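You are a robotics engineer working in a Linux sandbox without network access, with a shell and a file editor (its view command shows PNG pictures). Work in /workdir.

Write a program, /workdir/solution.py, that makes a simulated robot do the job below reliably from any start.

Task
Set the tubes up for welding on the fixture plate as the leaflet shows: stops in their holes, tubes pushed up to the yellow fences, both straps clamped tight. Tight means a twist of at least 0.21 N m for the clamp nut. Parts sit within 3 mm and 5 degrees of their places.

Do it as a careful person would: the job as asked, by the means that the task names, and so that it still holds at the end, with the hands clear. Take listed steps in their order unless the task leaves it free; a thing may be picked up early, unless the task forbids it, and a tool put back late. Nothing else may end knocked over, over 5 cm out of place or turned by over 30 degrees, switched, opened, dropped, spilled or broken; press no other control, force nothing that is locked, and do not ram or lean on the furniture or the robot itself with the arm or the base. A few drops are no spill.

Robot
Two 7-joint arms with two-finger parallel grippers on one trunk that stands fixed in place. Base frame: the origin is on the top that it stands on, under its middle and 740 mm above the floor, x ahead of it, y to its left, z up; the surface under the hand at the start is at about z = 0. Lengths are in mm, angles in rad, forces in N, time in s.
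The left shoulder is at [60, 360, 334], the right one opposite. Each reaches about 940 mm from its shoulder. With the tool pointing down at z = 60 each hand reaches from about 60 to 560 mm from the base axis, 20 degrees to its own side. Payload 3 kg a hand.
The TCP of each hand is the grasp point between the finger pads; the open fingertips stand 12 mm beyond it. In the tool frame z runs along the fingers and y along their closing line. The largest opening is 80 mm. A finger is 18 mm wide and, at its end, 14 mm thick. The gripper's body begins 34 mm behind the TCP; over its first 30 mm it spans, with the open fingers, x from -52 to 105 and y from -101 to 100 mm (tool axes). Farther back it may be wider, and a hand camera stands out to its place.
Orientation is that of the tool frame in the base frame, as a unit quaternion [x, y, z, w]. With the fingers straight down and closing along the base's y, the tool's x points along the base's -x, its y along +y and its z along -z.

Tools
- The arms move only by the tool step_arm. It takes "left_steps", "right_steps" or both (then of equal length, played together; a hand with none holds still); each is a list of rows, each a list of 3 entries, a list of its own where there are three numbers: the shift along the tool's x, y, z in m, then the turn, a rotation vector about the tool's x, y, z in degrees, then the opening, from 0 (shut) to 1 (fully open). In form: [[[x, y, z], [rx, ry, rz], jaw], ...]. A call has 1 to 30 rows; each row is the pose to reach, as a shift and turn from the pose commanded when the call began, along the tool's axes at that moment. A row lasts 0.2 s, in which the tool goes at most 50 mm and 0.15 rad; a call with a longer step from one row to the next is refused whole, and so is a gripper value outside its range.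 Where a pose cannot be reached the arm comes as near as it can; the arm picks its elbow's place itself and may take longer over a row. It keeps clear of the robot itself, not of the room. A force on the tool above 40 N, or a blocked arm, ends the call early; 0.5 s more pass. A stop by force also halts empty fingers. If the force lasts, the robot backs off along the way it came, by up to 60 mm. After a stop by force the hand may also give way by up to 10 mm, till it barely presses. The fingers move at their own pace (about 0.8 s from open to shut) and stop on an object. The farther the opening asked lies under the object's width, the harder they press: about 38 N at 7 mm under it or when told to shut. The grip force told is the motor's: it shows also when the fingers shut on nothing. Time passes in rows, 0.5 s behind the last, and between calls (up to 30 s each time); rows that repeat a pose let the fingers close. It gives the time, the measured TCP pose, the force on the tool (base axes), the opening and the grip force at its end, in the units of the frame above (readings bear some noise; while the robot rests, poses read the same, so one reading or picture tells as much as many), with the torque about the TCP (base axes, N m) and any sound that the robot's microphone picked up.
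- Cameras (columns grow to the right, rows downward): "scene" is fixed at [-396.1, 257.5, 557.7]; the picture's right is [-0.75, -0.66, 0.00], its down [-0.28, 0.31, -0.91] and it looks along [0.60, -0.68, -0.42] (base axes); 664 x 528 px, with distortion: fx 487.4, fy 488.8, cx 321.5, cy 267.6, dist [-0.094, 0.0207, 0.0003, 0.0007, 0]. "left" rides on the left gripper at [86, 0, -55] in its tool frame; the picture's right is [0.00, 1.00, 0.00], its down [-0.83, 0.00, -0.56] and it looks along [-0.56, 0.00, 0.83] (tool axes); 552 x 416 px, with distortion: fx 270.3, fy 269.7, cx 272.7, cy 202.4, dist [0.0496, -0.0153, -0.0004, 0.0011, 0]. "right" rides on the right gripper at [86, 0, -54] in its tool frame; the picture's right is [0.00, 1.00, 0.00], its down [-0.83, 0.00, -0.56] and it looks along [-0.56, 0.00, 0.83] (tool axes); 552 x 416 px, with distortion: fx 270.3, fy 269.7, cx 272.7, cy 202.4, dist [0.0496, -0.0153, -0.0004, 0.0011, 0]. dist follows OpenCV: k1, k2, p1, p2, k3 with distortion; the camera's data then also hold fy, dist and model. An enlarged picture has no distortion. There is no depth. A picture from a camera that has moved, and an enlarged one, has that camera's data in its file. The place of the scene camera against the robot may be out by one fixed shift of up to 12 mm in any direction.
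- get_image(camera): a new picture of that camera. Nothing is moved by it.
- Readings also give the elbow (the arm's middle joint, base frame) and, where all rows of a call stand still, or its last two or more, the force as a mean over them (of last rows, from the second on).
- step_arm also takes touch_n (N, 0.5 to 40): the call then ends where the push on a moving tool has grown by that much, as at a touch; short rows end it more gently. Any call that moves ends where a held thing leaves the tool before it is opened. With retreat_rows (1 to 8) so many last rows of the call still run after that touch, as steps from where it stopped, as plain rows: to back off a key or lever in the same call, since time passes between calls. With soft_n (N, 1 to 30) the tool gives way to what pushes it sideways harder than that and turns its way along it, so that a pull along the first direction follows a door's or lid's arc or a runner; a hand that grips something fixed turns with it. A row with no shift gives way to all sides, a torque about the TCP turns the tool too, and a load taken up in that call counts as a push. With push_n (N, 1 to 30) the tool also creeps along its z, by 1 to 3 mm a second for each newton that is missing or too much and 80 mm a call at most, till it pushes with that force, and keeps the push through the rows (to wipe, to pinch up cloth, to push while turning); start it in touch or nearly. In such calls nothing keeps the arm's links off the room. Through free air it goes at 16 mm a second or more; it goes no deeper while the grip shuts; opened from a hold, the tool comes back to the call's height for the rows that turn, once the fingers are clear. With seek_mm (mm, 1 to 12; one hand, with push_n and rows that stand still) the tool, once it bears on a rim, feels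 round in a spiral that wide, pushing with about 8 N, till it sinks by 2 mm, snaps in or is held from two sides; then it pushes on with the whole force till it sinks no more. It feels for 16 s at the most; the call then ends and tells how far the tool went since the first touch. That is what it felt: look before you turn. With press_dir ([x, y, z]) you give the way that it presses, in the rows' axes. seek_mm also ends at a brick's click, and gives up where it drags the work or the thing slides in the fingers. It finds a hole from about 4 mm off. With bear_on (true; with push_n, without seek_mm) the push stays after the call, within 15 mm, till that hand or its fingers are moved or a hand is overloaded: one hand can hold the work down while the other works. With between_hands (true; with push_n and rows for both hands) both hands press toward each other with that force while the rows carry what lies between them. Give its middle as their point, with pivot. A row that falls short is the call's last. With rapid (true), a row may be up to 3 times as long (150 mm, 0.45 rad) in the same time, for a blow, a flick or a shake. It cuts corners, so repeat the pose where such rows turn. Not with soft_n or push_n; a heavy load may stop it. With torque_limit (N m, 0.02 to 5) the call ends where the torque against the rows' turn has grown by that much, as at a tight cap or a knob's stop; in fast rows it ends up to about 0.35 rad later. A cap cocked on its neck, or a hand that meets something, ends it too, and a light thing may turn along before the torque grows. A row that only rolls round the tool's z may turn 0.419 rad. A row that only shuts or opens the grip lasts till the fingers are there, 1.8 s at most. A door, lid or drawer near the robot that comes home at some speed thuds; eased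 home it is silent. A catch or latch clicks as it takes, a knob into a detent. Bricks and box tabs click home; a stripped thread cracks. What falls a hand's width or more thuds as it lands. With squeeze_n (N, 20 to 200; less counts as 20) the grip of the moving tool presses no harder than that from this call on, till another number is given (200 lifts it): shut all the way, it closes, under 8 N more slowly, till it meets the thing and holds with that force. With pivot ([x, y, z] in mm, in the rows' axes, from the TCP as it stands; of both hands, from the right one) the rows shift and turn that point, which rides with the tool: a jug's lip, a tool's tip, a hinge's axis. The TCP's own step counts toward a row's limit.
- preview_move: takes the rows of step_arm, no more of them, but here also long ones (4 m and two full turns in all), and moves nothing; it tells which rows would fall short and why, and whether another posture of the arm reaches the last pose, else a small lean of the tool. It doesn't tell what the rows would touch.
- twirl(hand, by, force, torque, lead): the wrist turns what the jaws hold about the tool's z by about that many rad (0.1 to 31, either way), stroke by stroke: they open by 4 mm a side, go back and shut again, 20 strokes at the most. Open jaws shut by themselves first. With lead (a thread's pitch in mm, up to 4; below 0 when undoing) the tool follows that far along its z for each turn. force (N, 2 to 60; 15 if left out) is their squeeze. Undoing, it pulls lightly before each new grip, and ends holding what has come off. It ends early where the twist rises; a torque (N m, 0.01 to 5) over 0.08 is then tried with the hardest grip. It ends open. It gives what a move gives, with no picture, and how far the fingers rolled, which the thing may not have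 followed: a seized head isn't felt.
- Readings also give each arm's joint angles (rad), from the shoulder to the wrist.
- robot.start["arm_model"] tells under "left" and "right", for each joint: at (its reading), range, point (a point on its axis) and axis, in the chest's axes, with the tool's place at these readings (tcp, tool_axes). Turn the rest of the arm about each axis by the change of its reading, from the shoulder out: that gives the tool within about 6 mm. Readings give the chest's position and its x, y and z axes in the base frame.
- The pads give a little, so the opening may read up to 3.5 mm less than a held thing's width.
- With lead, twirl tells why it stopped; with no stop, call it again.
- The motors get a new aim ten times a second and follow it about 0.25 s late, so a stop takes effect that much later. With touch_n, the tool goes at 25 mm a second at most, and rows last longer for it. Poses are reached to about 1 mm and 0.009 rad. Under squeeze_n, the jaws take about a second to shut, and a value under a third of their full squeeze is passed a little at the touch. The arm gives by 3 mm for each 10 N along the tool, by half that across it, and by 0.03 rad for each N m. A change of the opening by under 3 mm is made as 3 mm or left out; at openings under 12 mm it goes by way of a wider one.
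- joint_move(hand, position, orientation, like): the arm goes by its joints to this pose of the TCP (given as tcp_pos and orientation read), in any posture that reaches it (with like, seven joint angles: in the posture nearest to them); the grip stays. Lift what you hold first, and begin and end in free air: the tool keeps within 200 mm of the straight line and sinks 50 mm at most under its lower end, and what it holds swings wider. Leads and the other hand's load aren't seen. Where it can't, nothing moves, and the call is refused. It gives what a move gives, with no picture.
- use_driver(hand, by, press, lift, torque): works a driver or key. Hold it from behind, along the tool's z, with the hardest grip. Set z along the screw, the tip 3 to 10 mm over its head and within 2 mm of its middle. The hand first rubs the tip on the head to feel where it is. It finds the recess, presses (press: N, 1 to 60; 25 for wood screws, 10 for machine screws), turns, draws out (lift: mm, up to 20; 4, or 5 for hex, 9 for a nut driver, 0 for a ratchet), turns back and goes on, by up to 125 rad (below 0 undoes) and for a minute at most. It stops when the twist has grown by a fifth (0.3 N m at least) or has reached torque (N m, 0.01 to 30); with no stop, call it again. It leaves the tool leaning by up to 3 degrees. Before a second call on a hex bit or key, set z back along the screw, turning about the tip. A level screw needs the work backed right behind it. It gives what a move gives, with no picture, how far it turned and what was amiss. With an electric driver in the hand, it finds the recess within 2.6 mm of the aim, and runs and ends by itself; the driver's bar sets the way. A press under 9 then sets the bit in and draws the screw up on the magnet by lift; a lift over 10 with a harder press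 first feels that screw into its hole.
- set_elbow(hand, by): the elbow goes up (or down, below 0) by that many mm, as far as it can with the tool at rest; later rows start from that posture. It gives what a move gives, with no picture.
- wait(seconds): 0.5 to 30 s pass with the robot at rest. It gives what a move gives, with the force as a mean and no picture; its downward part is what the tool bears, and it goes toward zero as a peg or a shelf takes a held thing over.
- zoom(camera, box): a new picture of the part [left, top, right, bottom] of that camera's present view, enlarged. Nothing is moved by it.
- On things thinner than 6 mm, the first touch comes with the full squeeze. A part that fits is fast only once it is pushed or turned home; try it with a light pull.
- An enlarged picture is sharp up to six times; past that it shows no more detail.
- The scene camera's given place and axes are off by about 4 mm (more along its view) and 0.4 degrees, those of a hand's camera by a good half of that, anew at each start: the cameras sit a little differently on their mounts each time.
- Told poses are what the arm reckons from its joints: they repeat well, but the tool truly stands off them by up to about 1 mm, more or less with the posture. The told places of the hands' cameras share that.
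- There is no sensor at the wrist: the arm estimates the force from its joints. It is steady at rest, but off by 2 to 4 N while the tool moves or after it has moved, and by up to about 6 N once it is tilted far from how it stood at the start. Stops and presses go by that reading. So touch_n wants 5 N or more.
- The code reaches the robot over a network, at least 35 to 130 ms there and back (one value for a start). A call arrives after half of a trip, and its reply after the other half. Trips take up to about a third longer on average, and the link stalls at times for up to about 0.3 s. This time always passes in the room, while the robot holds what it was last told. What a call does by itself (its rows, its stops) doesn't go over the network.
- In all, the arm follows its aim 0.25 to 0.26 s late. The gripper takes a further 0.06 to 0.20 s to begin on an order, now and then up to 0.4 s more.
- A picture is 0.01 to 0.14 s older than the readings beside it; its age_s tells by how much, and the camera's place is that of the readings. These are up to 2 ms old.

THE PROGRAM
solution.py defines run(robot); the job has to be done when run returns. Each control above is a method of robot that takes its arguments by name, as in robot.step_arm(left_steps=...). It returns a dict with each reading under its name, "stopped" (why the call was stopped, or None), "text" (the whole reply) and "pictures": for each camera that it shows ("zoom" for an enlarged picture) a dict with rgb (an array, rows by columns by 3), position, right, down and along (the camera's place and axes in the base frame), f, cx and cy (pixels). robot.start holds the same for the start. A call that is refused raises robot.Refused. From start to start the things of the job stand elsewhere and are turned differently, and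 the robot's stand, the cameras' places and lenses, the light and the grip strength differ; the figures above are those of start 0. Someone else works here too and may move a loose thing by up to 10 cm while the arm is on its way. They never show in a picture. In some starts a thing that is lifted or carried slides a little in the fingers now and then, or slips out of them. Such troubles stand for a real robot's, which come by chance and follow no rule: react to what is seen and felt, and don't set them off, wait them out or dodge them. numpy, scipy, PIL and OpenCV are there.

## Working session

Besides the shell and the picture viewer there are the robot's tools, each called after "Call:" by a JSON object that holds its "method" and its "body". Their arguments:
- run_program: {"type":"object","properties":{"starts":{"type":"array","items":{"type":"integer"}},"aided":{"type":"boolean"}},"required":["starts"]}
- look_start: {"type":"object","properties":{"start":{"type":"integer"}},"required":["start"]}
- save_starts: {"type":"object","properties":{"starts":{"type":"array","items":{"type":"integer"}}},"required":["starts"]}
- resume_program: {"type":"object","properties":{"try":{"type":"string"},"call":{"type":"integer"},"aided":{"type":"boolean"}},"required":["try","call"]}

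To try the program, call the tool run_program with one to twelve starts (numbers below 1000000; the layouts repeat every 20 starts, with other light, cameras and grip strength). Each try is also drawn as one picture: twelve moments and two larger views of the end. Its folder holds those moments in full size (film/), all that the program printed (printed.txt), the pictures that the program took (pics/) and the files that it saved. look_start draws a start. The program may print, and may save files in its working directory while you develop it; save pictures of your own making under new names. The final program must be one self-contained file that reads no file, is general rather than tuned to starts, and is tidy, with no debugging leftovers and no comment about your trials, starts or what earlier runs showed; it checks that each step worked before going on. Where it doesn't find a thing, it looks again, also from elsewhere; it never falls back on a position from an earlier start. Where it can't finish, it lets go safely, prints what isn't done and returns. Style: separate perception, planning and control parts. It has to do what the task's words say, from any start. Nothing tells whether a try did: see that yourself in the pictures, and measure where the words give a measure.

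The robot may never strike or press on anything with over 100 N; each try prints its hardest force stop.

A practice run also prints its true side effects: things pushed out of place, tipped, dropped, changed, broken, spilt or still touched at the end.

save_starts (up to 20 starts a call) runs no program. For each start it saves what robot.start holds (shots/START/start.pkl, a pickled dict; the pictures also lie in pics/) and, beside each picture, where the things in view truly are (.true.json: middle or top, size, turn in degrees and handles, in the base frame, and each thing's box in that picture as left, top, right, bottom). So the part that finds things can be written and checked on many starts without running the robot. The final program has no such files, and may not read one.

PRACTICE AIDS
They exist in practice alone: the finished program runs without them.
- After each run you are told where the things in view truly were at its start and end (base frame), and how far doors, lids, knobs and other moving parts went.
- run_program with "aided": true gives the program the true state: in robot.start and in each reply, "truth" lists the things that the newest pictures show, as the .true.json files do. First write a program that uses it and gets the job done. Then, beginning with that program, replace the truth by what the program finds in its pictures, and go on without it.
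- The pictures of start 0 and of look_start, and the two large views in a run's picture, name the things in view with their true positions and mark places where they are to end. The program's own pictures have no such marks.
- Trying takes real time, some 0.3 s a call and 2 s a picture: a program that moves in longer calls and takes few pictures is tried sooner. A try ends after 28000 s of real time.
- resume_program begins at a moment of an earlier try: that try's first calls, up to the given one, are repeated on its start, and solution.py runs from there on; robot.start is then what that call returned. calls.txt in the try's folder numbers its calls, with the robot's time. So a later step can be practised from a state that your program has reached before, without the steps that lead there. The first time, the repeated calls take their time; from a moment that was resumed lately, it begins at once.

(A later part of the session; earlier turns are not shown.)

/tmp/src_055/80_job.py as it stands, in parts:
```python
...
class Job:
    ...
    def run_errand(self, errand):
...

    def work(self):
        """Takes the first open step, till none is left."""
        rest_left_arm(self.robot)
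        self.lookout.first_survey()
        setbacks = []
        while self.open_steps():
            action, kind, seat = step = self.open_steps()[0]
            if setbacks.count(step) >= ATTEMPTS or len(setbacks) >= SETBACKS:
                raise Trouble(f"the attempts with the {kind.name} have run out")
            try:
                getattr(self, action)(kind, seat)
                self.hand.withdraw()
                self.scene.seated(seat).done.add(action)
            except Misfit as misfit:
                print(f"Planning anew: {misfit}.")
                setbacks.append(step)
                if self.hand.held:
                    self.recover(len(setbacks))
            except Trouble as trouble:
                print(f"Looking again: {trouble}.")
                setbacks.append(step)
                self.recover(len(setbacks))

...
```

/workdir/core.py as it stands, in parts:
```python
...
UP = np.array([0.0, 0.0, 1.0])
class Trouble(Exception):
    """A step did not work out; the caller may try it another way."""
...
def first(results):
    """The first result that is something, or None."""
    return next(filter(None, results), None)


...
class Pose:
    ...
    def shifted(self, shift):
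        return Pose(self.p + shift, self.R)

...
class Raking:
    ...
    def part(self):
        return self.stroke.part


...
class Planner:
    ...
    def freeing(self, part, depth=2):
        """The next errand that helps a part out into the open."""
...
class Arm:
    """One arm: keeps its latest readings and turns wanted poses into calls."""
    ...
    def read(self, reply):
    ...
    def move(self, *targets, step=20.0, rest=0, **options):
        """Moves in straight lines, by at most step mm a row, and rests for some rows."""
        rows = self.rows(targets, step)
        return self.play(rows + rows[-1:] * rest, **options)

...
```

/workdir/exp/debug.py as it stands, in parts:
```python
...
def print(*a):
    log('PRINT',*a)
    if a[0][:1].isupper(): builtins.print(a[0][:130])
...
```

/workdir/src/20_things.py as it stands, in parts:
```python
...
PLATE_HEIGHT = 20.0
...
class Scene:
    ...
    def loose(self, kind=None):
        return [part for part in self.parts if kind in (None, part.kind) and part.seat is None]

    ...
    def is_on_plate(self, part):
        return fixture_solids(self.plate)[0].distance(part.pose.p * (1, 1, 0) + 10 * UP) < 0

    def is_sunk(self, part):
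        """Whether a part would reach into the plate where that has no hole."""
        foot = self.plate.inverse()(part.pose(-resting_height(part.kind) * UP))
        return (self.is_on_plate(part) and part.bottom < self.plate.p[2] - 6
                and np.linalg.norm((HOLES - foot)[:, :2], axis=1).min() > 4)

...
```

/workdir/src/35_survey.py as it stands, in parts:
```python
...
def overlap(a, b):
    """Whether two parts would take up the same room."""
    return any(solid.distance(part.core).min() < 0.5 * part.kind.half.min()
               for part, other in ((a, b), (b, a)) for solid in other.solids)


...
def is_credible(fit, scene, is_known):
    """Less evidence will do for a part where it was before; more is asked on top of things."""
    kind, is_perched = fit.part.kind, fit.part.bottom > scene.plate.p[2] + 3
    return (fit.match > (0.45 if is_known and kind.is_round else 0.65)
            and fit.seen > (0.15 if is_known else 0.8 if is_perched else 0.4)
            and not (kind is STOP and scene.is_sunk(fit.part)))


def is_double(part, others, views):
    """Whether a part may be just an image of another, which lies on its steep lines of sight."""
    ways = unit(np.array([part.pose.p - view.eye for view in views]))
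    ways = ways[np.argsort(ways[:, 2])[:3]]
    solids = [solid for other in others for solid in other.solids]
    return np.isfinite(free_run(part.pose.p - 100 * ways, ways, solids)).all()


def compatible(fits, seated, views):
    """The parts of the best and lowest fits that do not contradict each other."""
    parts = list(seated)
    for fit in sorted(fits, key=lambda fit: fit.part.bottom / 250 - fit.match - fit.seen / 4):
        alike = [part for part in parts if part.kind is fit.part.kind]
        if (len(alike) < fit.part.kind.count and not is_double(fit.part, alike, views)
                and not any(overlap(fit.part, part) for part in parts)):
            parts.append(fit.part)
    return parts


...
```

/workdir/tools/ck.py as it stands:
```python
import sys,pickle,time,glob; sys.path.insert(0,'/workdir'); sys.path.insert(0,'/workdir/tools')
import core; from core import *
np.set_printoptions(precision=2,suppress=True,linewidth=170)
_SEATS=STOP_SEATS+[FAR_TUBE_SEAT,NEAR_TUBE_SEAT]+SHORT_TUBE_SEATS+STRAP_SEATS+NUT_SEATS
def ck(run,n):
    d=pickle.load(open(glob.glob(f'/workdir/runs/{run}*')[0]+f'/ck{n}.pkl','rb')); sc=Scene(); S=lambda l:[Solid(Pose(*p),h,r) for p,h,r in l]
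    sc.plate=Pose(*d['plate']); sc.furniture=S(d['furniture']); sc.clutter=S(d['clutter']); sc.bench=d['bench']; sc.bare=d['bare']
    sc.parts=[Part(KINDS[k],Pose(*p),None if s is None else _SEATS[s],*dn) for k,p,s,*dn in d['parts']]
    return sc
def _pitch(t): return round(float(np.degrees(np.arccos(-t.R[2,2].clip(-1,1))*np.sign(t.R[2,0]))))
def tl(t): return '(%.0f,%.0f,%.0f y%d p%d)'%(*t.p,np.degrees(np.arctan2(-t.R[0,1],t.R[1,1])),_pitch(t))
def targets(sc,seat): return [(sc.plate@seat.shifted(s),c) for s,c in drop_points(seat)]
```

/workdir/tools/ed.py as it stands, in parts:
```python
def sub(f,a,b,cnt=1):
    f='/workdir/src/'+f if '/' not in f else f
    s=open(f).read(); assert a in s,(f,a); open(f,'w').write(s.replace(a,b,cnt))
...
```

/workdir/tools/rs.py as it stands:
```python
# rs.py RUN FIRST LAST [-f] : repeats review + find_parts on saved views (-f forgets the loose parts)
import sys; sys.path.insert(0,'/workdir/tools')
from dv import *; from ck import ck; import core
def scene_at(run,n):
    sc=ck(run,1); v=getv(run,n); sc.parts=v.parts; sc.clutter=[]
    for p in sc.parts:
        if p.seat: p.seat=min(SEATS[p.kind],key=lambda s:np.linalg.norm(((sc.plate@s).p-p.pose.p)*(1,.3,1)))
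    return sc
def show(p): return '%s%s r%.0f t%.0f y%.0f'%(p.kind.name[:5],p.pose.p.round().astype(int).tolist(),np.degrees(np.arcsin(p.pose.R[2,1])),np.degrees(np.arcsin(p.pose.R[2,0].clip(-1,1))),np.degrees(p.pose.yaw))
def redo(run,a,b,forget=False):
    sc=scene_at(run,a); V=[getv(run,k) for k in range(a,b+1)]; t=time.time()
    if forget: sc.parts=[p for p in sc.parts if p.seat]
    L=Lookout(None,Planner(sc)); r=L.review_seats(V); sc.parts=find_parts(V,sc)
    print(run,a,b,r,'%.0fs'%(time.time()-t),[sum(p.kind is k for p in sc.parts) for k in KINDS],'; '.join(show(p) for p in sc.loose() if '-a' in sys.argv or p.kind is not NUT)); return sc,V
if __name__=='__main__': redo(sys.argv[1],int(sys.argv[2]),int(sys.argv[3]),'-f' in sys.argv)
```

```bash
cd /workdir && grep -n "is_sure" -A4 src/30_views.py; cat tools/restock.py; cat tools/resume.py; cat build.sh; grep -n "MISS\|ODD\|DROP\|PRINT" runs/057_start28/log.txt | cut -c1-170 | head -40
```

```text
307:    def is_sure(self):
308-        return self.match > 0.88 and self.seen > 0.55
309-
310-
311-def fit_part(part, views, solids, freedom, reach, axes=None):
# restock.py RUN [-m] : repeats the later surveys of a run; compares with the logged misses and with the earlier result
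import sys,re; sys.path.insert(0,'/workdir/tools')
from rs import *
_g=glob.glob
glob.glob=lambda p:[p[:-1]] if p.endswith('*') and os.path.isdir(p[:-1]) else _g(p)
import os
N={'round stop':STOP,'long tube':LONG_TUBE,'short tube':SHORT_TUBE,'clamp strap':STRAP,'clamp nut':NUT}
def events(run):
    ev=[]
    for l in open(f'/workdir/runs/{run}/log.txt'):
        m=re.search(r'stock v(\d+)',l)
        if m: ev.append([int(m[1]),[]])
        m=re.search(r'MISS ([a-z ]+) (\[.*?\]) (\S+) (\S+)',l)
        if m: ev[-1][1].append((N[m[1]],np.array(eval(m[2])),m[3],m[4]))
    return ev[1:]
mid=lambda p:p.pose((0,0,-5.75*(p.kind is STOP)))
def again(run,n,misses,double):
    a=n-(11 if double else 5); sc=scene_at(run,n-5); V=[getv(run,k) for k in range(a,n+1)]; V=[v for v in V if v.eye[2]>330]; t=time.time()
    L=Lookout(None,Planner(sc)); L.review_seats(V); sc.parts=find_parts(V,sc); t=time.time()-t
    try: old=getv(run,n+1).parts
    except FileNotFoundError: old=sc.parts
    out=[]
    for k,c,y,tl in misses:
        d=min([np.linalg.norm(mid(p)-c) for p in sc.parts if p.kind is k],default=999); out.append('%s %s t%s: %s'%(k.name,c.astype(int).tolist(),tl,'OK' if d<5 else 'MISS %.0f'%d))
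    for p in sc.loose():
        if not any(o.kind is p.kind and np.linalg.norm(o.pose.p-p.pose.p)<4 for o in old): out.append('+'+show(p))
    for o in old:
        if not o.seat and not any(o.kind is p.kind and np.linalg.norm(o.pose.p-p.pose.p)<4 for p in sc.parts): out.append('-'+show(o))
    print(run,n,len(V),'%.0fs'%t,'' if sc.is_complete else [sum(p.kind is k for p in sc.parts) for k in KINDS],'; '.join(out),flush=True); return sc,V
if __name__=='__main__':
    run=sys.argv[1]; last=0; only=[int(a) for a in sys.argv[2:] if a.isdigit()]
    for n,m in events(run):
        if (m or '-m' not in sys.argv) and (not only or n in only): again(run,n,m,n-last==6)
        last=n
# usage: resume.py RUN_startS CK [extras] -> builds solution.py that resumes at a checkpoint; prints the call number
import sys,glob,pickle,base64,subprocess
d=glob.glob('/workdir/runs/%s*'%sys.argv[1])[0]; raw=open(d+'/ck%s.pkl'%sys.argv[2],'rb').read(); clock=pickle.loads(raw)['clock']
open('/tmp/ck.py','w').write('\nCHECKPOINT=%r\n'%base64.b64encode(raw))
subprocess.run(['./build.sh','/tmp/ck.py','exp/debug.py']+sys.argv[3:],cwd='/workdir')
L=[l.split() for l in open(d+'/calls.txt') if l[0].isdigit()]
print(d.split('/')[-1],'call',[l for l in L if float(l[1])<=clock+0.051 and l[3] not in('get_image','zoom','preview_move')][-1])
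#!/bin/bash
# usage: build.sh [extra files appended]
cd /workdir; cat src/*.py "$@" > solution.py; cat src/*.py > core.py; python3 -m py_compile solution.py
6:  80 PRINT Looking again: the stop at (159, -690) is no longer there.
9: 102 ODD the stop at (73, -710) [  73.05 -709.85   12.18] [-1.  0.  0.]
64: 322 DROP long tube (443,-184,91.3 y13 p-3)
65: 326 PRINT Looking again: the long tube is not in the fingers.
197: 823 DROP strap (326,-440,107.8 y6 p-10)
198: 828 PRINT Looking again: the strap is not in the fingers.
201: 858 MISS short tube [316.0, -439.0, 33.0] -180.0 0 [20.0, 45.0] [ 315.89 -339.18   32.68] [-0.  0.  1.]
202: 858 MISS clamp nut [310.0, -255.0, 6.0] -17.0 0 [0.0, 12.0] [ 449.81 -562.83    6.18] [0. 0. 1.]
203: 858 ODD the strap at (326, -439) [ 326.04 -439.39   51.18] [ 0. -0.  1.]
206: 908 MISS short tube [316.0, -439.0, 33.0] -180.0 0 [20.0, 45.0] [ 316.09 -339.7    32.68] [-0.  0.  1.]
207: 908 ODD the strap at (326, -439) [ 326.19 -439.21   51.18] [ 0. -0.  1.]
218: 954 PRINT Looking again: the fingers met something beside the long tube at (241, -465).
221: 981 MISS short tube [316.0, -439.0, 33.0] -180.0 0 [20.0, 45.0] [ 241.77 -377.17   52.68] [-0. -0.  1.]
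222: 981 ODD the strap at (326, -439) [ 326.17 -438.97   51.18] [ 0. -0.  1.]
223: 981 ODD the short tube at (242, -377) [ 241.77 -377.17   52.68] [-0. -0.  1.]
251:1030 PRINT Looking again: the long tube at (241, -465) does not go back to its stops.
254:1052 MISS short tube [316.0, -439.0, 33.0] -180.0 0 [20.0, 45.0] [ 315.55 -339.36   32.68] [-0.  0.  1.]
255:1052 ODD the strap at (326, -439) [ 326.14 -439.44   51.18] [ 0. -0.  1.]
258:1104 MISS short tube [316.0, -439.0, 33.0] -180.0 0 [20.0, 45.0] [ 316.04 -339.46   32.68] [-0.  0.  1.]
259:1104 ODD the strap at (326, -439) [ 326.46 -439.34   51.18] [ 0. -0.  1.]
267:1152 PRINT Looking again: the fingers met something beside the long tube at (241, -465).
270:1180 MISS short tube [316.0, -439.0, 33.0] 180.0 0 [20.0, 45.0] [ 316.15 -339.45   32.68] [-0.  0.  1.]
271:1180 ODD the strap at (326, -439) [ 326.46 -439.28   51.18] [ 0. -0.  1.]
272:1180 ODD the short tube at (244, -530) [ 243.84 -530.1    52.68] [-0. -0.  1.]
300:1230 PRINT Looking again: the long tube at (241, -464) does not go back to its stops.
303:1261 MISS short tube [316.0, -439.0, 33.0] 180.0 0 [20.0, 45.0] [ 315.13 -339.1    32.68] [-0.  0.  1.]
304:1261 MISS clamp nut [310.0, -255.0, 6.0] -17.0 0 [0.0, 12.0] [ 449.82 -562.25    6.18] [-0.  0.  1.]
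305:1261 ODD the strap at (326, -439) [ 325.58 -439.31   51.18] [ 0. -0.  1.]
306:1261 ODD the short tube at (-84, -514) [ -83.99 -513.59   24.68] [-0. -0.  1.]
309:1310 MISS short tube [316.0, -439.0, 33.0] 180.0 0 [20.0, 45.0] [ 315.97 -339.42   32.68] [-0.  0.  1.]
310:1310 ODD the strap at (326, -439) [ 326.33 -439.06   51.18] [ 0. -0.  1.]
311:1310 ODD the short tube at (-84, -514) [ -83.99 -513.59   24.68] [-0. -0.  1.]
319:1356 PRINT Looking again: the fingers met something beside the long tube at (241, -465).
322:1378 MISS short tube [316.0, -439.0, 33.0] 180.0 0 [20.0, 45.0] [ 242.46 -380.03   57.68] [ 0. -0.  1.]
323:1378 ODD the strap at (326, -439) [ 326.15 -439.03   51.18] [ 0. -0.  1.]
324:1378 ODD the short tube at (242, -380) [ 242.46 -380.03   57.68] [ 0. -0.  1.]
352:1425 PRINT Looking again: the long tube at (241, -465) does not go back to its stops.
355:1447 MISS short tube [316.0, -439.0, 33.0] 180.0 0 [20.0, 45.0] [ 316.17 -339.23   32.68] [-0.  0.  1.]
356:1447 ODD the strap at (327, -439) [ 326.67 -439.18   51.18] [ 0. -0.  1.]
359:1497 MISS short tube [316.0, -439.0, 33.0] 180.0 0 [20.0, 45.0] [ 316.24 -339.65   32.68] [-0.  0.  1.]
```

```bash
cd /workdir && cat > /tmp/e1.py <<'EOF'
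exec(open('tools/ed.py').read())
sub('src/35_survey.py','''    kind, is_perched = fit.part.kind, fit.part.bottom > scene.plate.p[2] + 3
''','''    kind, is_perched = fit.part.kind, scene.is_perched(fit.part)
''')
sub('src/35_survey.py','''        alike = [part for part in parts if part.kind is fit.part.kind]
        if (len(alike) < fit.part.kind.count and not is_double(fit.part, alike, views)
                and not any(overlap(fit.part, part) for part in parts)):
''','''        kind = fit.part.kind
        same = [part for part in parts if part.kind is kind]
        alike = same if fit.is_sure else [p for p in parts if p.kind.colour == kind.colour]
        if (len(same) < kind.count and not is_double(fit.part, alike, views)
                and not any(overlap(fit.part, part) for part in parts)):
''')
sub('src/20_things.py','''    def is_sunk(self, part):
''','''    def is_perched(self, part):
        """Whether a part lies on something else than the plate or the bench."""
        return part.bottom > self.floor + PLATE_HEIGHT * self.is_on_plate(part) + 4

    def is_sunk(self, part):
''')
sub('src/80_job.py','''    def work(self):
''','''    def uncover(self):
        """Where a part is missing, takes away what has fallen on top of the set-up."""
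        scene = self.scene
        errand = not scene.is_complete and first(
            self.planner.freeing(part, 0) for part in scene.loose()
            if scene.is_on_plate(part) and scene.is_perched(part))
        if errand:
            self.run_errand(errand)
            raise Trouble(f"a {errand.part.kind.name} may have hidden another part")

    def work(self):
''')
sub('src/80_job.py','''                getattr(self, action)(kind, seat)
''','''                self.uncover()
                getattr(self, action)(kind, seat)
''')
EOF
python3 /tmp/e1.py && ./build.sh && export OMP_NUM_THREADS=1 && python3 tools/restock.py 057_start14 61 68 75 89 96 2>&1 | cut -c1-300; python3 tools/restock.py 057_start28 -m 2>&1 | cut -c1-250 | head -8; grep -n "drag the long" -A8 runs/057_start26/log.txt | cut -c1-200 | head -40
```

```text
057_start14 61 6 41s [6, 2, 2, 2, 2] short tube [314, -474, 48] t121: MISS 133; -short[236, -404, 56] r-0 t-4 y90
057_start14 68 6 40s [6, 2, 2, 2, 2] short tube [314, -474, 48] t121: MISS 134; -short[241, -561, 58] r-0 t-0 y90
057_start14 75 6 43s  short tube [314, -474, 48] t121: MISS 97; +short[379, -545, 60] r-0 t-1 y90; -short[238, -553, 58] r-0 t-0 y90
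057_start14 89 6 36s  short tube [314, -474, 48] t121: MISS 126
057_start14 96 6 35s  short tube [314, -474, 48] t121: MISS 127
Still running in the background as job /tmp/bash_jobs.1000/c38a59fcccdc (pid 15020).
```

```bash
sleep 60; cat /tmp/bash_jobs.1000/c38a59fcccdc/stdout | tail -n +6; cd /workdir; grep -n "drag the long" -A8 runs/057_start26/log.txt | cut -c1-200 | head -40; nproc; uptime
```

```text
89: 381 drag the long tube at (348, -475) [  -1.5  -149.99    0.  ] (348,-475,56.7 y0 p0) cost 0.6
90- 402   settle v37 long tube m 1.00 s 0.95 d [-0.2  -0.65  0.  ] at [ 347.73 -475.52   32.19] e 1.00
91- 407   descend gap 0.7 off [0.19 0.24] cmd [-0.1  -0.14 -0.01] deg 0.32 F [-0.2  0.4  3.2] 
92- 410   play False [ 347.43 -490.06   57.58] want [ 345.69 -625.51   51.89] F [ 0.1 -0.5  0.3] in row 7 : passed its limit at 114 N (the readings are from after the stop)
93- 410   drawn [  1.73 135.45   0.19] F [ 0.1 -0.5  0.3] in row 7 : passed its limit at 114 N (the readings are from after the stop)
94- 414   settle v38 long tube m 0.44 s 0.95 d [ 0.51 -1.84  0.  ] at [ 346.2  -627.35   32.19] e 0.14
95- 414 PRINT Looking again: the long tube at (346, -626) is no longer there.
96- 440   review v44 True lo(-1.0,-0.2,0.2)
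97- 440 stock v44 23s [0, 1, 3, 2, 2] plate [ 364.37 -363.89   19.69] clutter []
--
101: 440 drag the long tube at (348, -484) [  -1.21 -119.99    0.  ] (348,-484,56.7 y0 p0) cost 0.5
102- 471   settle v45 long tube m 1.00 s 0.94 d [-0.33 -0.86  0.  ] at [ 347.95 -484.65   32.19] e 1.00
103- 476   descend gap 0.5 off [ 0.45 -0.32] cmd [-0.04 -0.27 -0.22] deg 0.08 F [-4.3  4.3 20.3] 
104- 485   drawn [ 1.15 -0.52  0.04] F [ 1.4  2.  16.4] 
105- 487   settle v46 long tube m 0.99 s 0.95 d [1.16 6.9  0.  ] at [ 347.39 -597.74   32.19] e 1.00
106- 487 pick the long tube at (347, -598) cost 4.0 2.4 0.8 (347,-638,39.7 y88 p0) -> (261,-513,39.7 y90 p0) open 41.0 35.0
107- 490   settle v47 long tube m 0.89 s 0.91 d [ 1.13  4.09 -0.  ] at [ 348.53 -593.65   32.19] e 1.00
108- 490 PRINT Planning anew: there is less room for the hand than it seemed.
109- 490 == put_in long tube [-123.5  -99.5   12.5] ck11
2
 11:45:17 up 14:31,  0 users,  load average: 1.02, 0.97, 1.62
```

```bash
cd /workdir; awk '$2>400 && $2<412' runs/057_start26/calls.txt | cut -c1-220; head -5 runs/057_start26/calls.txt | cut -c1-200; cat /tmp/bash_jobs.1000/c38a59fcccdc/stdout | tail -n +6 | head -8
```

```text
220 401.7 s joint_move
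221 401.8 s get_image
222 401.9 s preview_move
223 405.3 s step_arm
224 406.8 s step_arm
225 408.4 s step_arm
226 410.2 s step_arm
1 4.1 s step_arm
2 5.7 s joint_move
3 5.8 s get_image
4 7.5 s joint_move
5 7.6 s get_image
```

```bash
cd /workdir; kill -- -15020 2>/dev/null; cat > exp/snag.py <<'EOF'

PRESS, STEP = 5.5, 4
def run(robot):
    a = Arm(robot, "right"); s = a.pose
    a.jaw = 0.5
    a.move(s.shifted(-PRESS * UP), step=1.6, rest=2); print(a.pose.p, a.reply["right_contact_force"])
    a.move(s.shifted((-0.5, -50, -PRESS)), step=STEP, rest=1); print(a.pose.p, a.reply["right_contact_force"], a.reply["stopped"])
EOF
./build.sh exp/snag.py
```

```text
(no output)
```

Call:
{"method": "resume_program", "body": {"try": "057_start26", "call": 224}}

```text
start 26: the program ran to its end; ended at 412 s after 2 calls; force stops 0; side effects: wf rail1 is still touched; picture: runs/058_start26/film.png
truly, at the start (base frame, mm): long tube middle [308.0, -92.0, 13.0], turned -5.0 degrees; long tube middle [277.0, -167.0, 13.0], turned -176.0 degrees; short tube middle [343.0, -259.0, 13.0], turned 145.0 degrees; short tube middle [477.0, -391.0, 13.0], turned 56.0 degrees; round stop middle [560.0, -742.0, 17.0], turned 32.0 degrees; round stop middle [335.0, -711.0, 17.0], turned 22.0 degrees; round stop middle [221.0, -881.0, 17.0], turned -41.0 degrees; round stop middle [499.0, -692.0, 17.0], turned -125.0 degrees; round stop middle [398.0, -711.0, 17.0], turned -71.0 degrees; round stop middle [151.0, -484.0, 17.0], turned -16.0 degrees; clamp strap middle [445.0, -634.0, 6.0], turned -1.0 degrees; clamp strap middle [438.0, -824.0, 6.0], turned -71.0 degrees; clamp nut middle [495.0, -494.0, 6.0], turned 4.0 degrees; clamp nut middle [508.0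, -628.0, 6.0], turned 115.0 degrees; rubber glide middle [486.0, -6.0, 6.0], turned -90.0 degrees; rubber glide middle [486.0, 66.0, 6.0], turned -90.0 degrees
truly, at the end (base frame, mm): long tube middle [390.0, -465.0, 33.0], turned -90.0 degrees; long tube middle [348.0, -524.0, 33.0], turned 89.0 degrees; short tube middle [343.0, -259.0, 13.0], turned 145.0 degrees; short tube middle [477.0, -391.0, 13.0], turned 56.0 degrees; round stop middle [315.0, -565.0, 26.0], turned -43.0 degrees; round stop middle [215.0, -565.0, 26.0], turned 22.0 degrees; round stop middle [315.0, -615.0, 26.0], turned 79.0 degrees; round stop middle [315.0, -465.0, 26.0], turned 40.0 degrees; round stop middle [315.0, -415.0, 26.0], turned -36.0 degrees; round stop middle [215.0, -365.0, 26.0], turned -46.0 degrees; clamp strap middle [445.0, -634.0, 6.0], turned -1.0 degrees; clamp strap middle [438.0, -824.0, 6.0], turned -71.0 degrees; clamp nut middle [495.0, -494.0, 6.0], turned 4.0 degrees; clamp nut middle [508.0, -628.0, 6.0], turned 115.0 degrees; stop block middle [260.0, -765.0, 9.0], turned -90.0 degrees; welding leaflet middle [639.0, -460.0, 133.0], turned -90.0 degrees
[ 348.1 -475.7   57.6] [-3.3, 3.6, 23.6]
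[ 347.8 -525.4   57.7] [-2.6, 2.7, 21.6] None
```

```bash
cd /workdir; cat > exp/snag.py <<'EOF'

def run(robot):
    a = Arm(robot, "right"); s = a.pose
    a.jaw = 0.5
    rng = np.random.default_rng(0)
    for PRESS, STEP in ((3.0, 4), (5.5, 4)):
        a.move(s.shifted(-PRESS * UP), step=1.6, rest=2); print(PRESS, a.pose.p, a.reply["right_contact_force"])
        for k in range(60):
            for y in (-30 - 10 * rng.random(), -3 * rng.random()):
                if not a.move(s.shifted((0, y, -PRESS)), step=STEP, rest=1):
                    print(k, round(y), a.pose.p, a.reply["stopped"][:90])
                    here = a.pose.p - s.p
                    a.move(s.shifted((0, here[1], -PRESS)), step=1.6, rest=2)
EOF
./build.sh exp/snag.py
```

```text
(no output)
```

Call:
{"method": "resume_program", "body": {"try": "057_start26", "call": 224}}

```text
start 26: the program ran to its end; ended at 1037 s after 279 calls; force stops 37, the hardest at 58 N; side effects: wf rail1 is still touched; picture: runs/059_start26/film.png
truly, at the start (base frame, mm): long tube middle [308.0, -92.0, 13.0], turned -5.0 degrees; long tube middle [277.0, -167.0, 13.0], turned -176.0 degrees; short tube middle [343.0, -259.0, 13.0], turned 145.0 degrees; short tube middle [477.0, -391.0, 13.0], turned 56.0 degrees; round stop middle [560.0, -742.0, 17.0], turned 32.0 degrees; round stop middle [335.0, -711.0, 17.0], turned 22.0 degrees; round stop middle [221.0, -881.0, 17.0], turned -41.0 degrees; round stop middle [499.0, -692.0, 17.0], turned -125.0 degrees; round stop middle [398.0, -711.0, 17.0], turned -71.0 degrees; round stop middle [151.0, -484.0, 17.0], turned -16.0 degrees; clamp strap middle [445.0, -634.0, 6.0], turned -1.0 degrees; clamp strap middle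 [438.0, -824.0, 6.0], turned -71.0 degrees; clamp nut middle [495.0, -494.0, 6.0], turned 4.0 degrees; clamp nut middle [508.0, -628.0, 6.0], turned 115.0 degrees; rubber glide middle [486.0, -6.0, 6.0], turned -90.0 degrees; rubber glide middle [486.0, 66.0, 6.0], turned -90.0 degrees
truly, at the end (base frame, mm): long tube middle [390.0, -474.0, 33.0], turned -90.0 degrees; long tube middle [365.0, -511.0, 33.0], turned 90.0 degrees; short tube middle [343.0, -259.0, 13.0], turned 145.0 degrees; short tube middle [477.0, -391.0, 13.0], turned 56.0 degrees; round stop middle [315.0, -565.0, 26.0], turned -43.0 degrees; round stop middle [215.0, -565.0, 26.0], turned 22.0 degrees; round stop middle [315.0, -615.0, 26.0], turned 79.0 degrees; round stop middle [315.0, -465.0, 26.0], turned 40.0 degrees; round stop middle [315.0, -415.0, 26.0], turned -36.0 degrees; round stop middle [215.0, -365.0, 26.0], turned -46.0 degrees; clamp strap middle [445.0, -634.0, 6.0], turned -1.0 degrees; clamp strap middle [438.0, -824.0, 6.0], turned -71.0 degrees; clamp nut middle [495.0, -494.0, 6.0], turned 4.0 degrees; clamp nut middle [508.0, -628.0, 6.0], turned 115.0 degrees; welding leaflet middle [639.0, -460.0, 133.0], turned -90.0 degrees; stop block middle [260.0, -765.0, 9.0], turned -90.0 degrees
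topped in row 6 (right hand): the force on the tool passed its limit at 42 N (the reading
42 -36 [ 347.7 -482.8   58. ] stopped in row 2 (right hand): the force on the tool passed its limit at 41 N (the reading
43 -40 [ 348.  -493.2   58.1] stopped in row 6 (right hand): the force on the tool passed its limit at 44 N (the reading
43 0 [ 347.7 -482.6   57.8] stopped in row 6 (right hand): the force on the tool passed its limit at 44 N (the reading
44 -35 [ 347.8 -492.5   57.9] stopped in row 5 (right hand): the force on the tool passed its limit at 40 N (the reading
45 -32 [ 347.8 -482.6   57.6] stopped in row 3 (right hand): the force on the tool passed its limit at 40 N (the reading
46 -31 [ 348.3 -488.9   57.6] stopped in row 5 (right hand): the force on the tool passed its limit at 40 N (the reading
46 -2 [ 348.  -484.4   57.6] stopped in row 4 (right hand): the force on the tool passed its limit at 40 N (the reading
48 -1 [ 347.6 -483.7   57.7] stopped in row 11 (right hand): the force on the tool passed its limit at 48 N (the readin
49 -2 [ 348.2 -485.    57.6] stopped in row 11 (right hand): the force on the tool passed its limit at 42 N (the readin
50 -39 [ 348.4 -494.1   57.7] stopped in row 4 (right hand): the force on the tool passed its limit at 44 N (the reading
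51 -31 [ 348.1 -488.3   57.7] stopped in row 5 (right hand): the force on the tool passed its limit at 41 N (the reading
51 0 [ 347.8 -486.3   58.2] stopped in row 5 (right hand): the force on the tool passed its limit at 40 N (the reading
52 -39 [ 347.9 -503.8   57.8] stopped in row 7 (right hand): the force on the tool passed its limit at 40 N (the reading
52 -2 [ 348.7 -484.5   57.6] stopped in row 8 (right hand): the force on the tool passed its limit at 48 N (the reading
54 -37 [ 347.9 -485.8   57.6] stopped in row 5 (right hand): the force on the tool passed its limit at 40 N (the reading
55 -37 [ 348.3 -500.2   57.9] stopped in row 9 (right hand): the force on the tool passed its limit at 42 N (the reading
56 -35 [ 348.3 -487.3   58. ] stopped in row 5 (right hand): the force on the tool passed its limit at 40 N (the reading
56 -2 [ 348.  -484.7   58.2] stopped in row 4 (right hand): the force on the tool passed its limit at 42 N (the reading
58 -32 [ 347.9 -493.2   57.9] stopped in row 6 (right hand): the force on the tool passed its limit at 46 N (the reading
58 -2 [ 348.5 -486.    57.6] stopped in row 5 (right hand): the force on the tool passed its limit at 58 N (the reading
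```

```bash
cd /workdir; cut -c1-50,95-112 runs/059_start26/printed.txt | head -22; grep -h "drawn" runs/05[0-7]*/log.txt | awk '{print}' | sed 's/.*drawn//' | cut -c1-60 | shuf -n 12 --random-source=<(yes)
```

```text
3.0 [ 348.1 -475.7   57.6] [-2.2, 2.3, 15.9]
5.5 [ 347.5 -480.2   57.6] [-1.4, -15.1, 18.7]
10 -36 [ 347.2 -492.2   57.8] stopped in row 6 (rilimit at 40 N (the
19 -39 [ 349.  -500.    57.8] stopped in row 8 (rilimit at 40 N (the
19 0 [ 347.4 -482.5   57.8] stopped in row 8 (righmit at 40 N (the r
21 -35 [ 348.2 -497.1   57.7] stopped in row 7 (rilimit at 40 N (the
25 -33 [ 347.8 -487.    57.9] stopped in row 5 (rilimit at 40 N (the
26 -1 [ 347.8 -483.1   57.8] stopped in row 10 (rilimit at 42 N (the
27 -39 [ 347.6 -492.2   57.6] stopped in row 4 (rilimit at 40 N (the
30 -39 [ 348.  -489.7   57.5] stopped in row 5 (rilimit at 42 N (the
31 -31 [ 347.7 -486.5   58. ] stopped in row 5 (rilimit at 40 N (the
32 -37 [ 347.5 -486.9   57.6] stopped in row 5 (rilimit at 40 N (the
33 -34 [ 347.9 -494.1   57.5] stopped in row 7 (rilimit at 48 N (the
34 -36 [ 347.8 -487.7   57.6] stopped in row 5 (rilimit at 40 N (the
35 -32 [ 347.6 -488.3   57.7] stopped in row 5 (rilimit at 40 N (the
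35 -2 [ 347.5 -482.3   57.7] stopped in row 4 (rigimit at 45 N (the 
36 -35 [ 347.4 -510.5   57.9] stopped in row 9 (rilimit at 40 N (the
40 -33 [ 347.6 -486.4   58.4] stopped in row 5 (rilimit at 40 N (the
41 -37 [ 347.6 -492.3   57.7] stopped in row 6 (rilimit at 42 N (the
42 -36 [ 347.7 -482.8   58. ] stopped in row 2 (rilimit at 41 N (the
43 -40 [ 348.  -493.2   58.1] stopped in row 6 (rilimit at 44 N (the
43 0 [ 347.7 -482.6   57.8] stopped in row 6 (righmit at 44 N (the r
 [ 2.39 -1.63 -0.14] F [ 5.  -0.8 12.1] 
 [ 1.02 -1.43 -0.2 ] F [-0.6 -2.9 10.3] 
 [ 1.08 -3.43  0.3 ] F [-0.3 -4.8 13.4] 
 [ 1.19 -3.07 -0.1 ] F [-0.6 -4.1 12.2] 
 [ 2.94  0.31 -0.1 ] F [ 3.  -1.5 10.8] 
 [2.31 0.61 0.3 ] F [ 5.4  2.3 19.3] 
 [ 0.79 -2.2   0.12] F [-1.5 -1.8 12.3] 
 [ 1.51 -1.35  0.01] F [-1.8 -2.7 10. ] 
 [ 1.41 -1.31 -0.29] F [ 1.6 -4.9 10.4] 
 [ 2.13 -1.06 -0.11] F [ 6.   2.1 13. ] 
 [ 1.4  -2.05  0.03] F [-0.1 -3.5  9.6] 
 [-20.59 -44.89  -0.  ] F [ 1.6 -0.1  0.7] in row 3 : passed
```

```bash
cd /workdir; ./build.sh exp/debug.py; export OMP_NUM_THREADS=1; python3 tools/lint.py | tail; cat tools/first.py | head -12; (timeout 500 python3 tools/restock.py 057_start28 92 2>&1 | cut -c1-250); grep -n "stock v" runs/057_start28/log.txt | cut -c1-40 | head -12
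```

```text
0 long lines; max 0
# first.py RUN… : repeats find_parts on the first survey, and compares with the earlier result
import sys; sys.path.insert(0,'/workdir/tools')
from restock import *
for run in sys.argv[1:]:
    sc=ck(run,1); old=sc.parts; sc.parts=[]; sc.clutter=[]; V=[getv(run,k) for k in range(1,7)]; d=getv(run,20).d; c=Calibration(d['mount'],d['offsets'])
    for v in V: v.camera=c.camera(v)
    t=time.time(); sc.parts=find_parts(V,sc); out=[]; same=lambda o,p:o.kind is p.kind and np.linalg.norm(o.pose.p-p.pose.p)<4 and o.pose.R[:,2]@p.pose.R[:,2]>0.95
    out+=['+'+show(p) for p in sc.parts if not any(same(o,p) for o in old)]+['-'+show(o) for o in old if not any(same(o,p) for p in sc.parts)]
    print(run,'%.0fs'%(time.time()-t),sc.is_complete,'; '.join(out),flush=True)
057_start28 92 6 37s [6, 2, 2, 2, 2] short tube [316, -439, 33] t0: MISS 100; -short[242, -377, 53] r-0 t-0 y90
2:  44 stock v12 179s [6, 2, 3, 2, 2] pl
8: 102 stock v19 69s [6, 2, 3, 2, 2] pla
67: 350 stock v38 22s [0, 2, 3, 2, 2] pl
200: 858 stock v78 228s [0, 0, 0, 2, 1] 
205: 908 stock v84 126s [0, 0, 0, 2, 2] 
220: 981 stock v92 113s [0, 0, 1, 2, 2] 
253:1052 stock v107 61s [0, 0, 0, 2, 2] 
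257:1104 stock v113 110s [0, 0, 0, 2, 2]
269:1180 stock v120 83s [0, 0, 1, 2, 2] 
302:1261 stock v135 72s [0, 0, 1, 2, 1] 
308:1310 stock v141 45s [0, 0, 1, 2, 2] 
321:1378 stock v148 41s [0, 0, 1, 2, 2] 
```

```bash
cd /workdir; grep -n "== put_in strap" runs/057_start28/log.txt | head -2; python3 tools/resume.py 057_start28 $(grep "== put_in strap" runs/057_start28/log.txt | head -1 | sed 's/.*ck//'); awk '$2>822 && $2<831' runs/057_start28/calls.txt
```

```text
191: 792 == put_in strap [-50.   0.  31.] ck14
057_start28 call ['442', '791.5', 's', 'joint_move']
459 823.3 s joint_move
460 824.8 s step_arm
461 826.2 s step_arm
462 827.5 s step_arm
463 829.1 s step_arm
```

Call:
{"method": "resume_program", "body": {"try": "057_start28", "call": 462}}

```text
start 28: the program ran to its end; ended at 1717 s after 396 calls; force stops 0; side effects: none; picture: runs/060_start28/film.png
truly, at the start (base frame, mm): long tube middle [274.0, -77.0, 13.0], turned -4.0 degrees; long tube middle [424.0, -150.0, 13.0], turned -1.0 degrees; short tube middle [476.0, -257.0, 13.0], turned -90.0 degrees; short tube middle [517.0, -815.0, 13.0], turned 176.0 degrees; round stop middle [437.0, -503.0, 17.0], turned -78.0 degrees; round stop middle [468.0, -653.0, 17.0], turned 28.0 degrees; round stop middle [125.0, -576.0, 17.0], turned -82.0 degrees; round stop middle [112.0, -798.0, 17.0], turned -98.0 degrees; round stop middle [96.0, -621.0, 17.0], turned -3.0 degrees; round stop middle [159.0, -690.0, 17.0], turned 73.0 degrees; clamp strap middle [472.0, -713.0, 6.0], turned -87.0 degrees; clamp strap middle [412.0, -763.0, 6.0], turned -92.0 degrees; clamp nut middle [310.0, -255.0, 6.0], turned -17.0 degrees; clamp nut middle [450.0, -563.0, 6.0], turned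 -80.0 degrees; rubber glide middle [486.0, -6.0, 6.0], turned -90.0 degrees; stop block middle [260.0, -765.0, 9.0], turned -90.0 degrees
truly, at the end (base frame, mm): long tube middle [241.0, -465.0, 33.0], turned -90.0 degrees; long tube middle [390.0, -465.0, 33.0], turned 90.0 degrees; short tube middle [316.0, -340.0, 33.0], turned 0.0 degrees; short tube middle [316.0, -439.0, 33.0], turned -180.0 degrees; short tube middle [316.0, -590.0, 33.0], turned 0.0 degrees; round stop middle [315.0, -565.0, 26.0], turned -48.0 degrees; round stop middle [315.0, -415.0, 26.0], turned 45.0 degrees; round stop middle [315.0, -465.0, 26.0], turned -67.0 degrees; round stop middle [215.0, -365.0, 26.0], turned -172.0 degrees; round stop middle [215.0, -565.0, 26.0], turned -3.0 degrees; round stop middle [315.0, -615.0, 26.0], turned 93.0 degrees; clamp strap middle [316.0, -514.0, 51.0], turned 90.0 degrees; clamp strap middle [314.0, -365.0, 51.0], turned 90.0 degrees; clamp nut middle [315.0, -515.0, 63.0], turned -127.0 degrees; clamp nut middle [315.0, -365.0, 63.0], turned -24.0 degrees; stop block middle [260.0, -765.0, 9.0], turned -90.0 degrees
Looking again: the strap at (91, -648) is no longer there.
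Looking again: a strap may have hidden another part.
The tubes are set up and both straps are clamped.
```

```bash
cd /workdir; ./build.sh exp/debug.py; rm -rf /tmp/src_061; cp -r src /tmp/src_061; df -h /workdir | tail -1
```

```text
/dev/vda        252G   19G   63G  24% /
```

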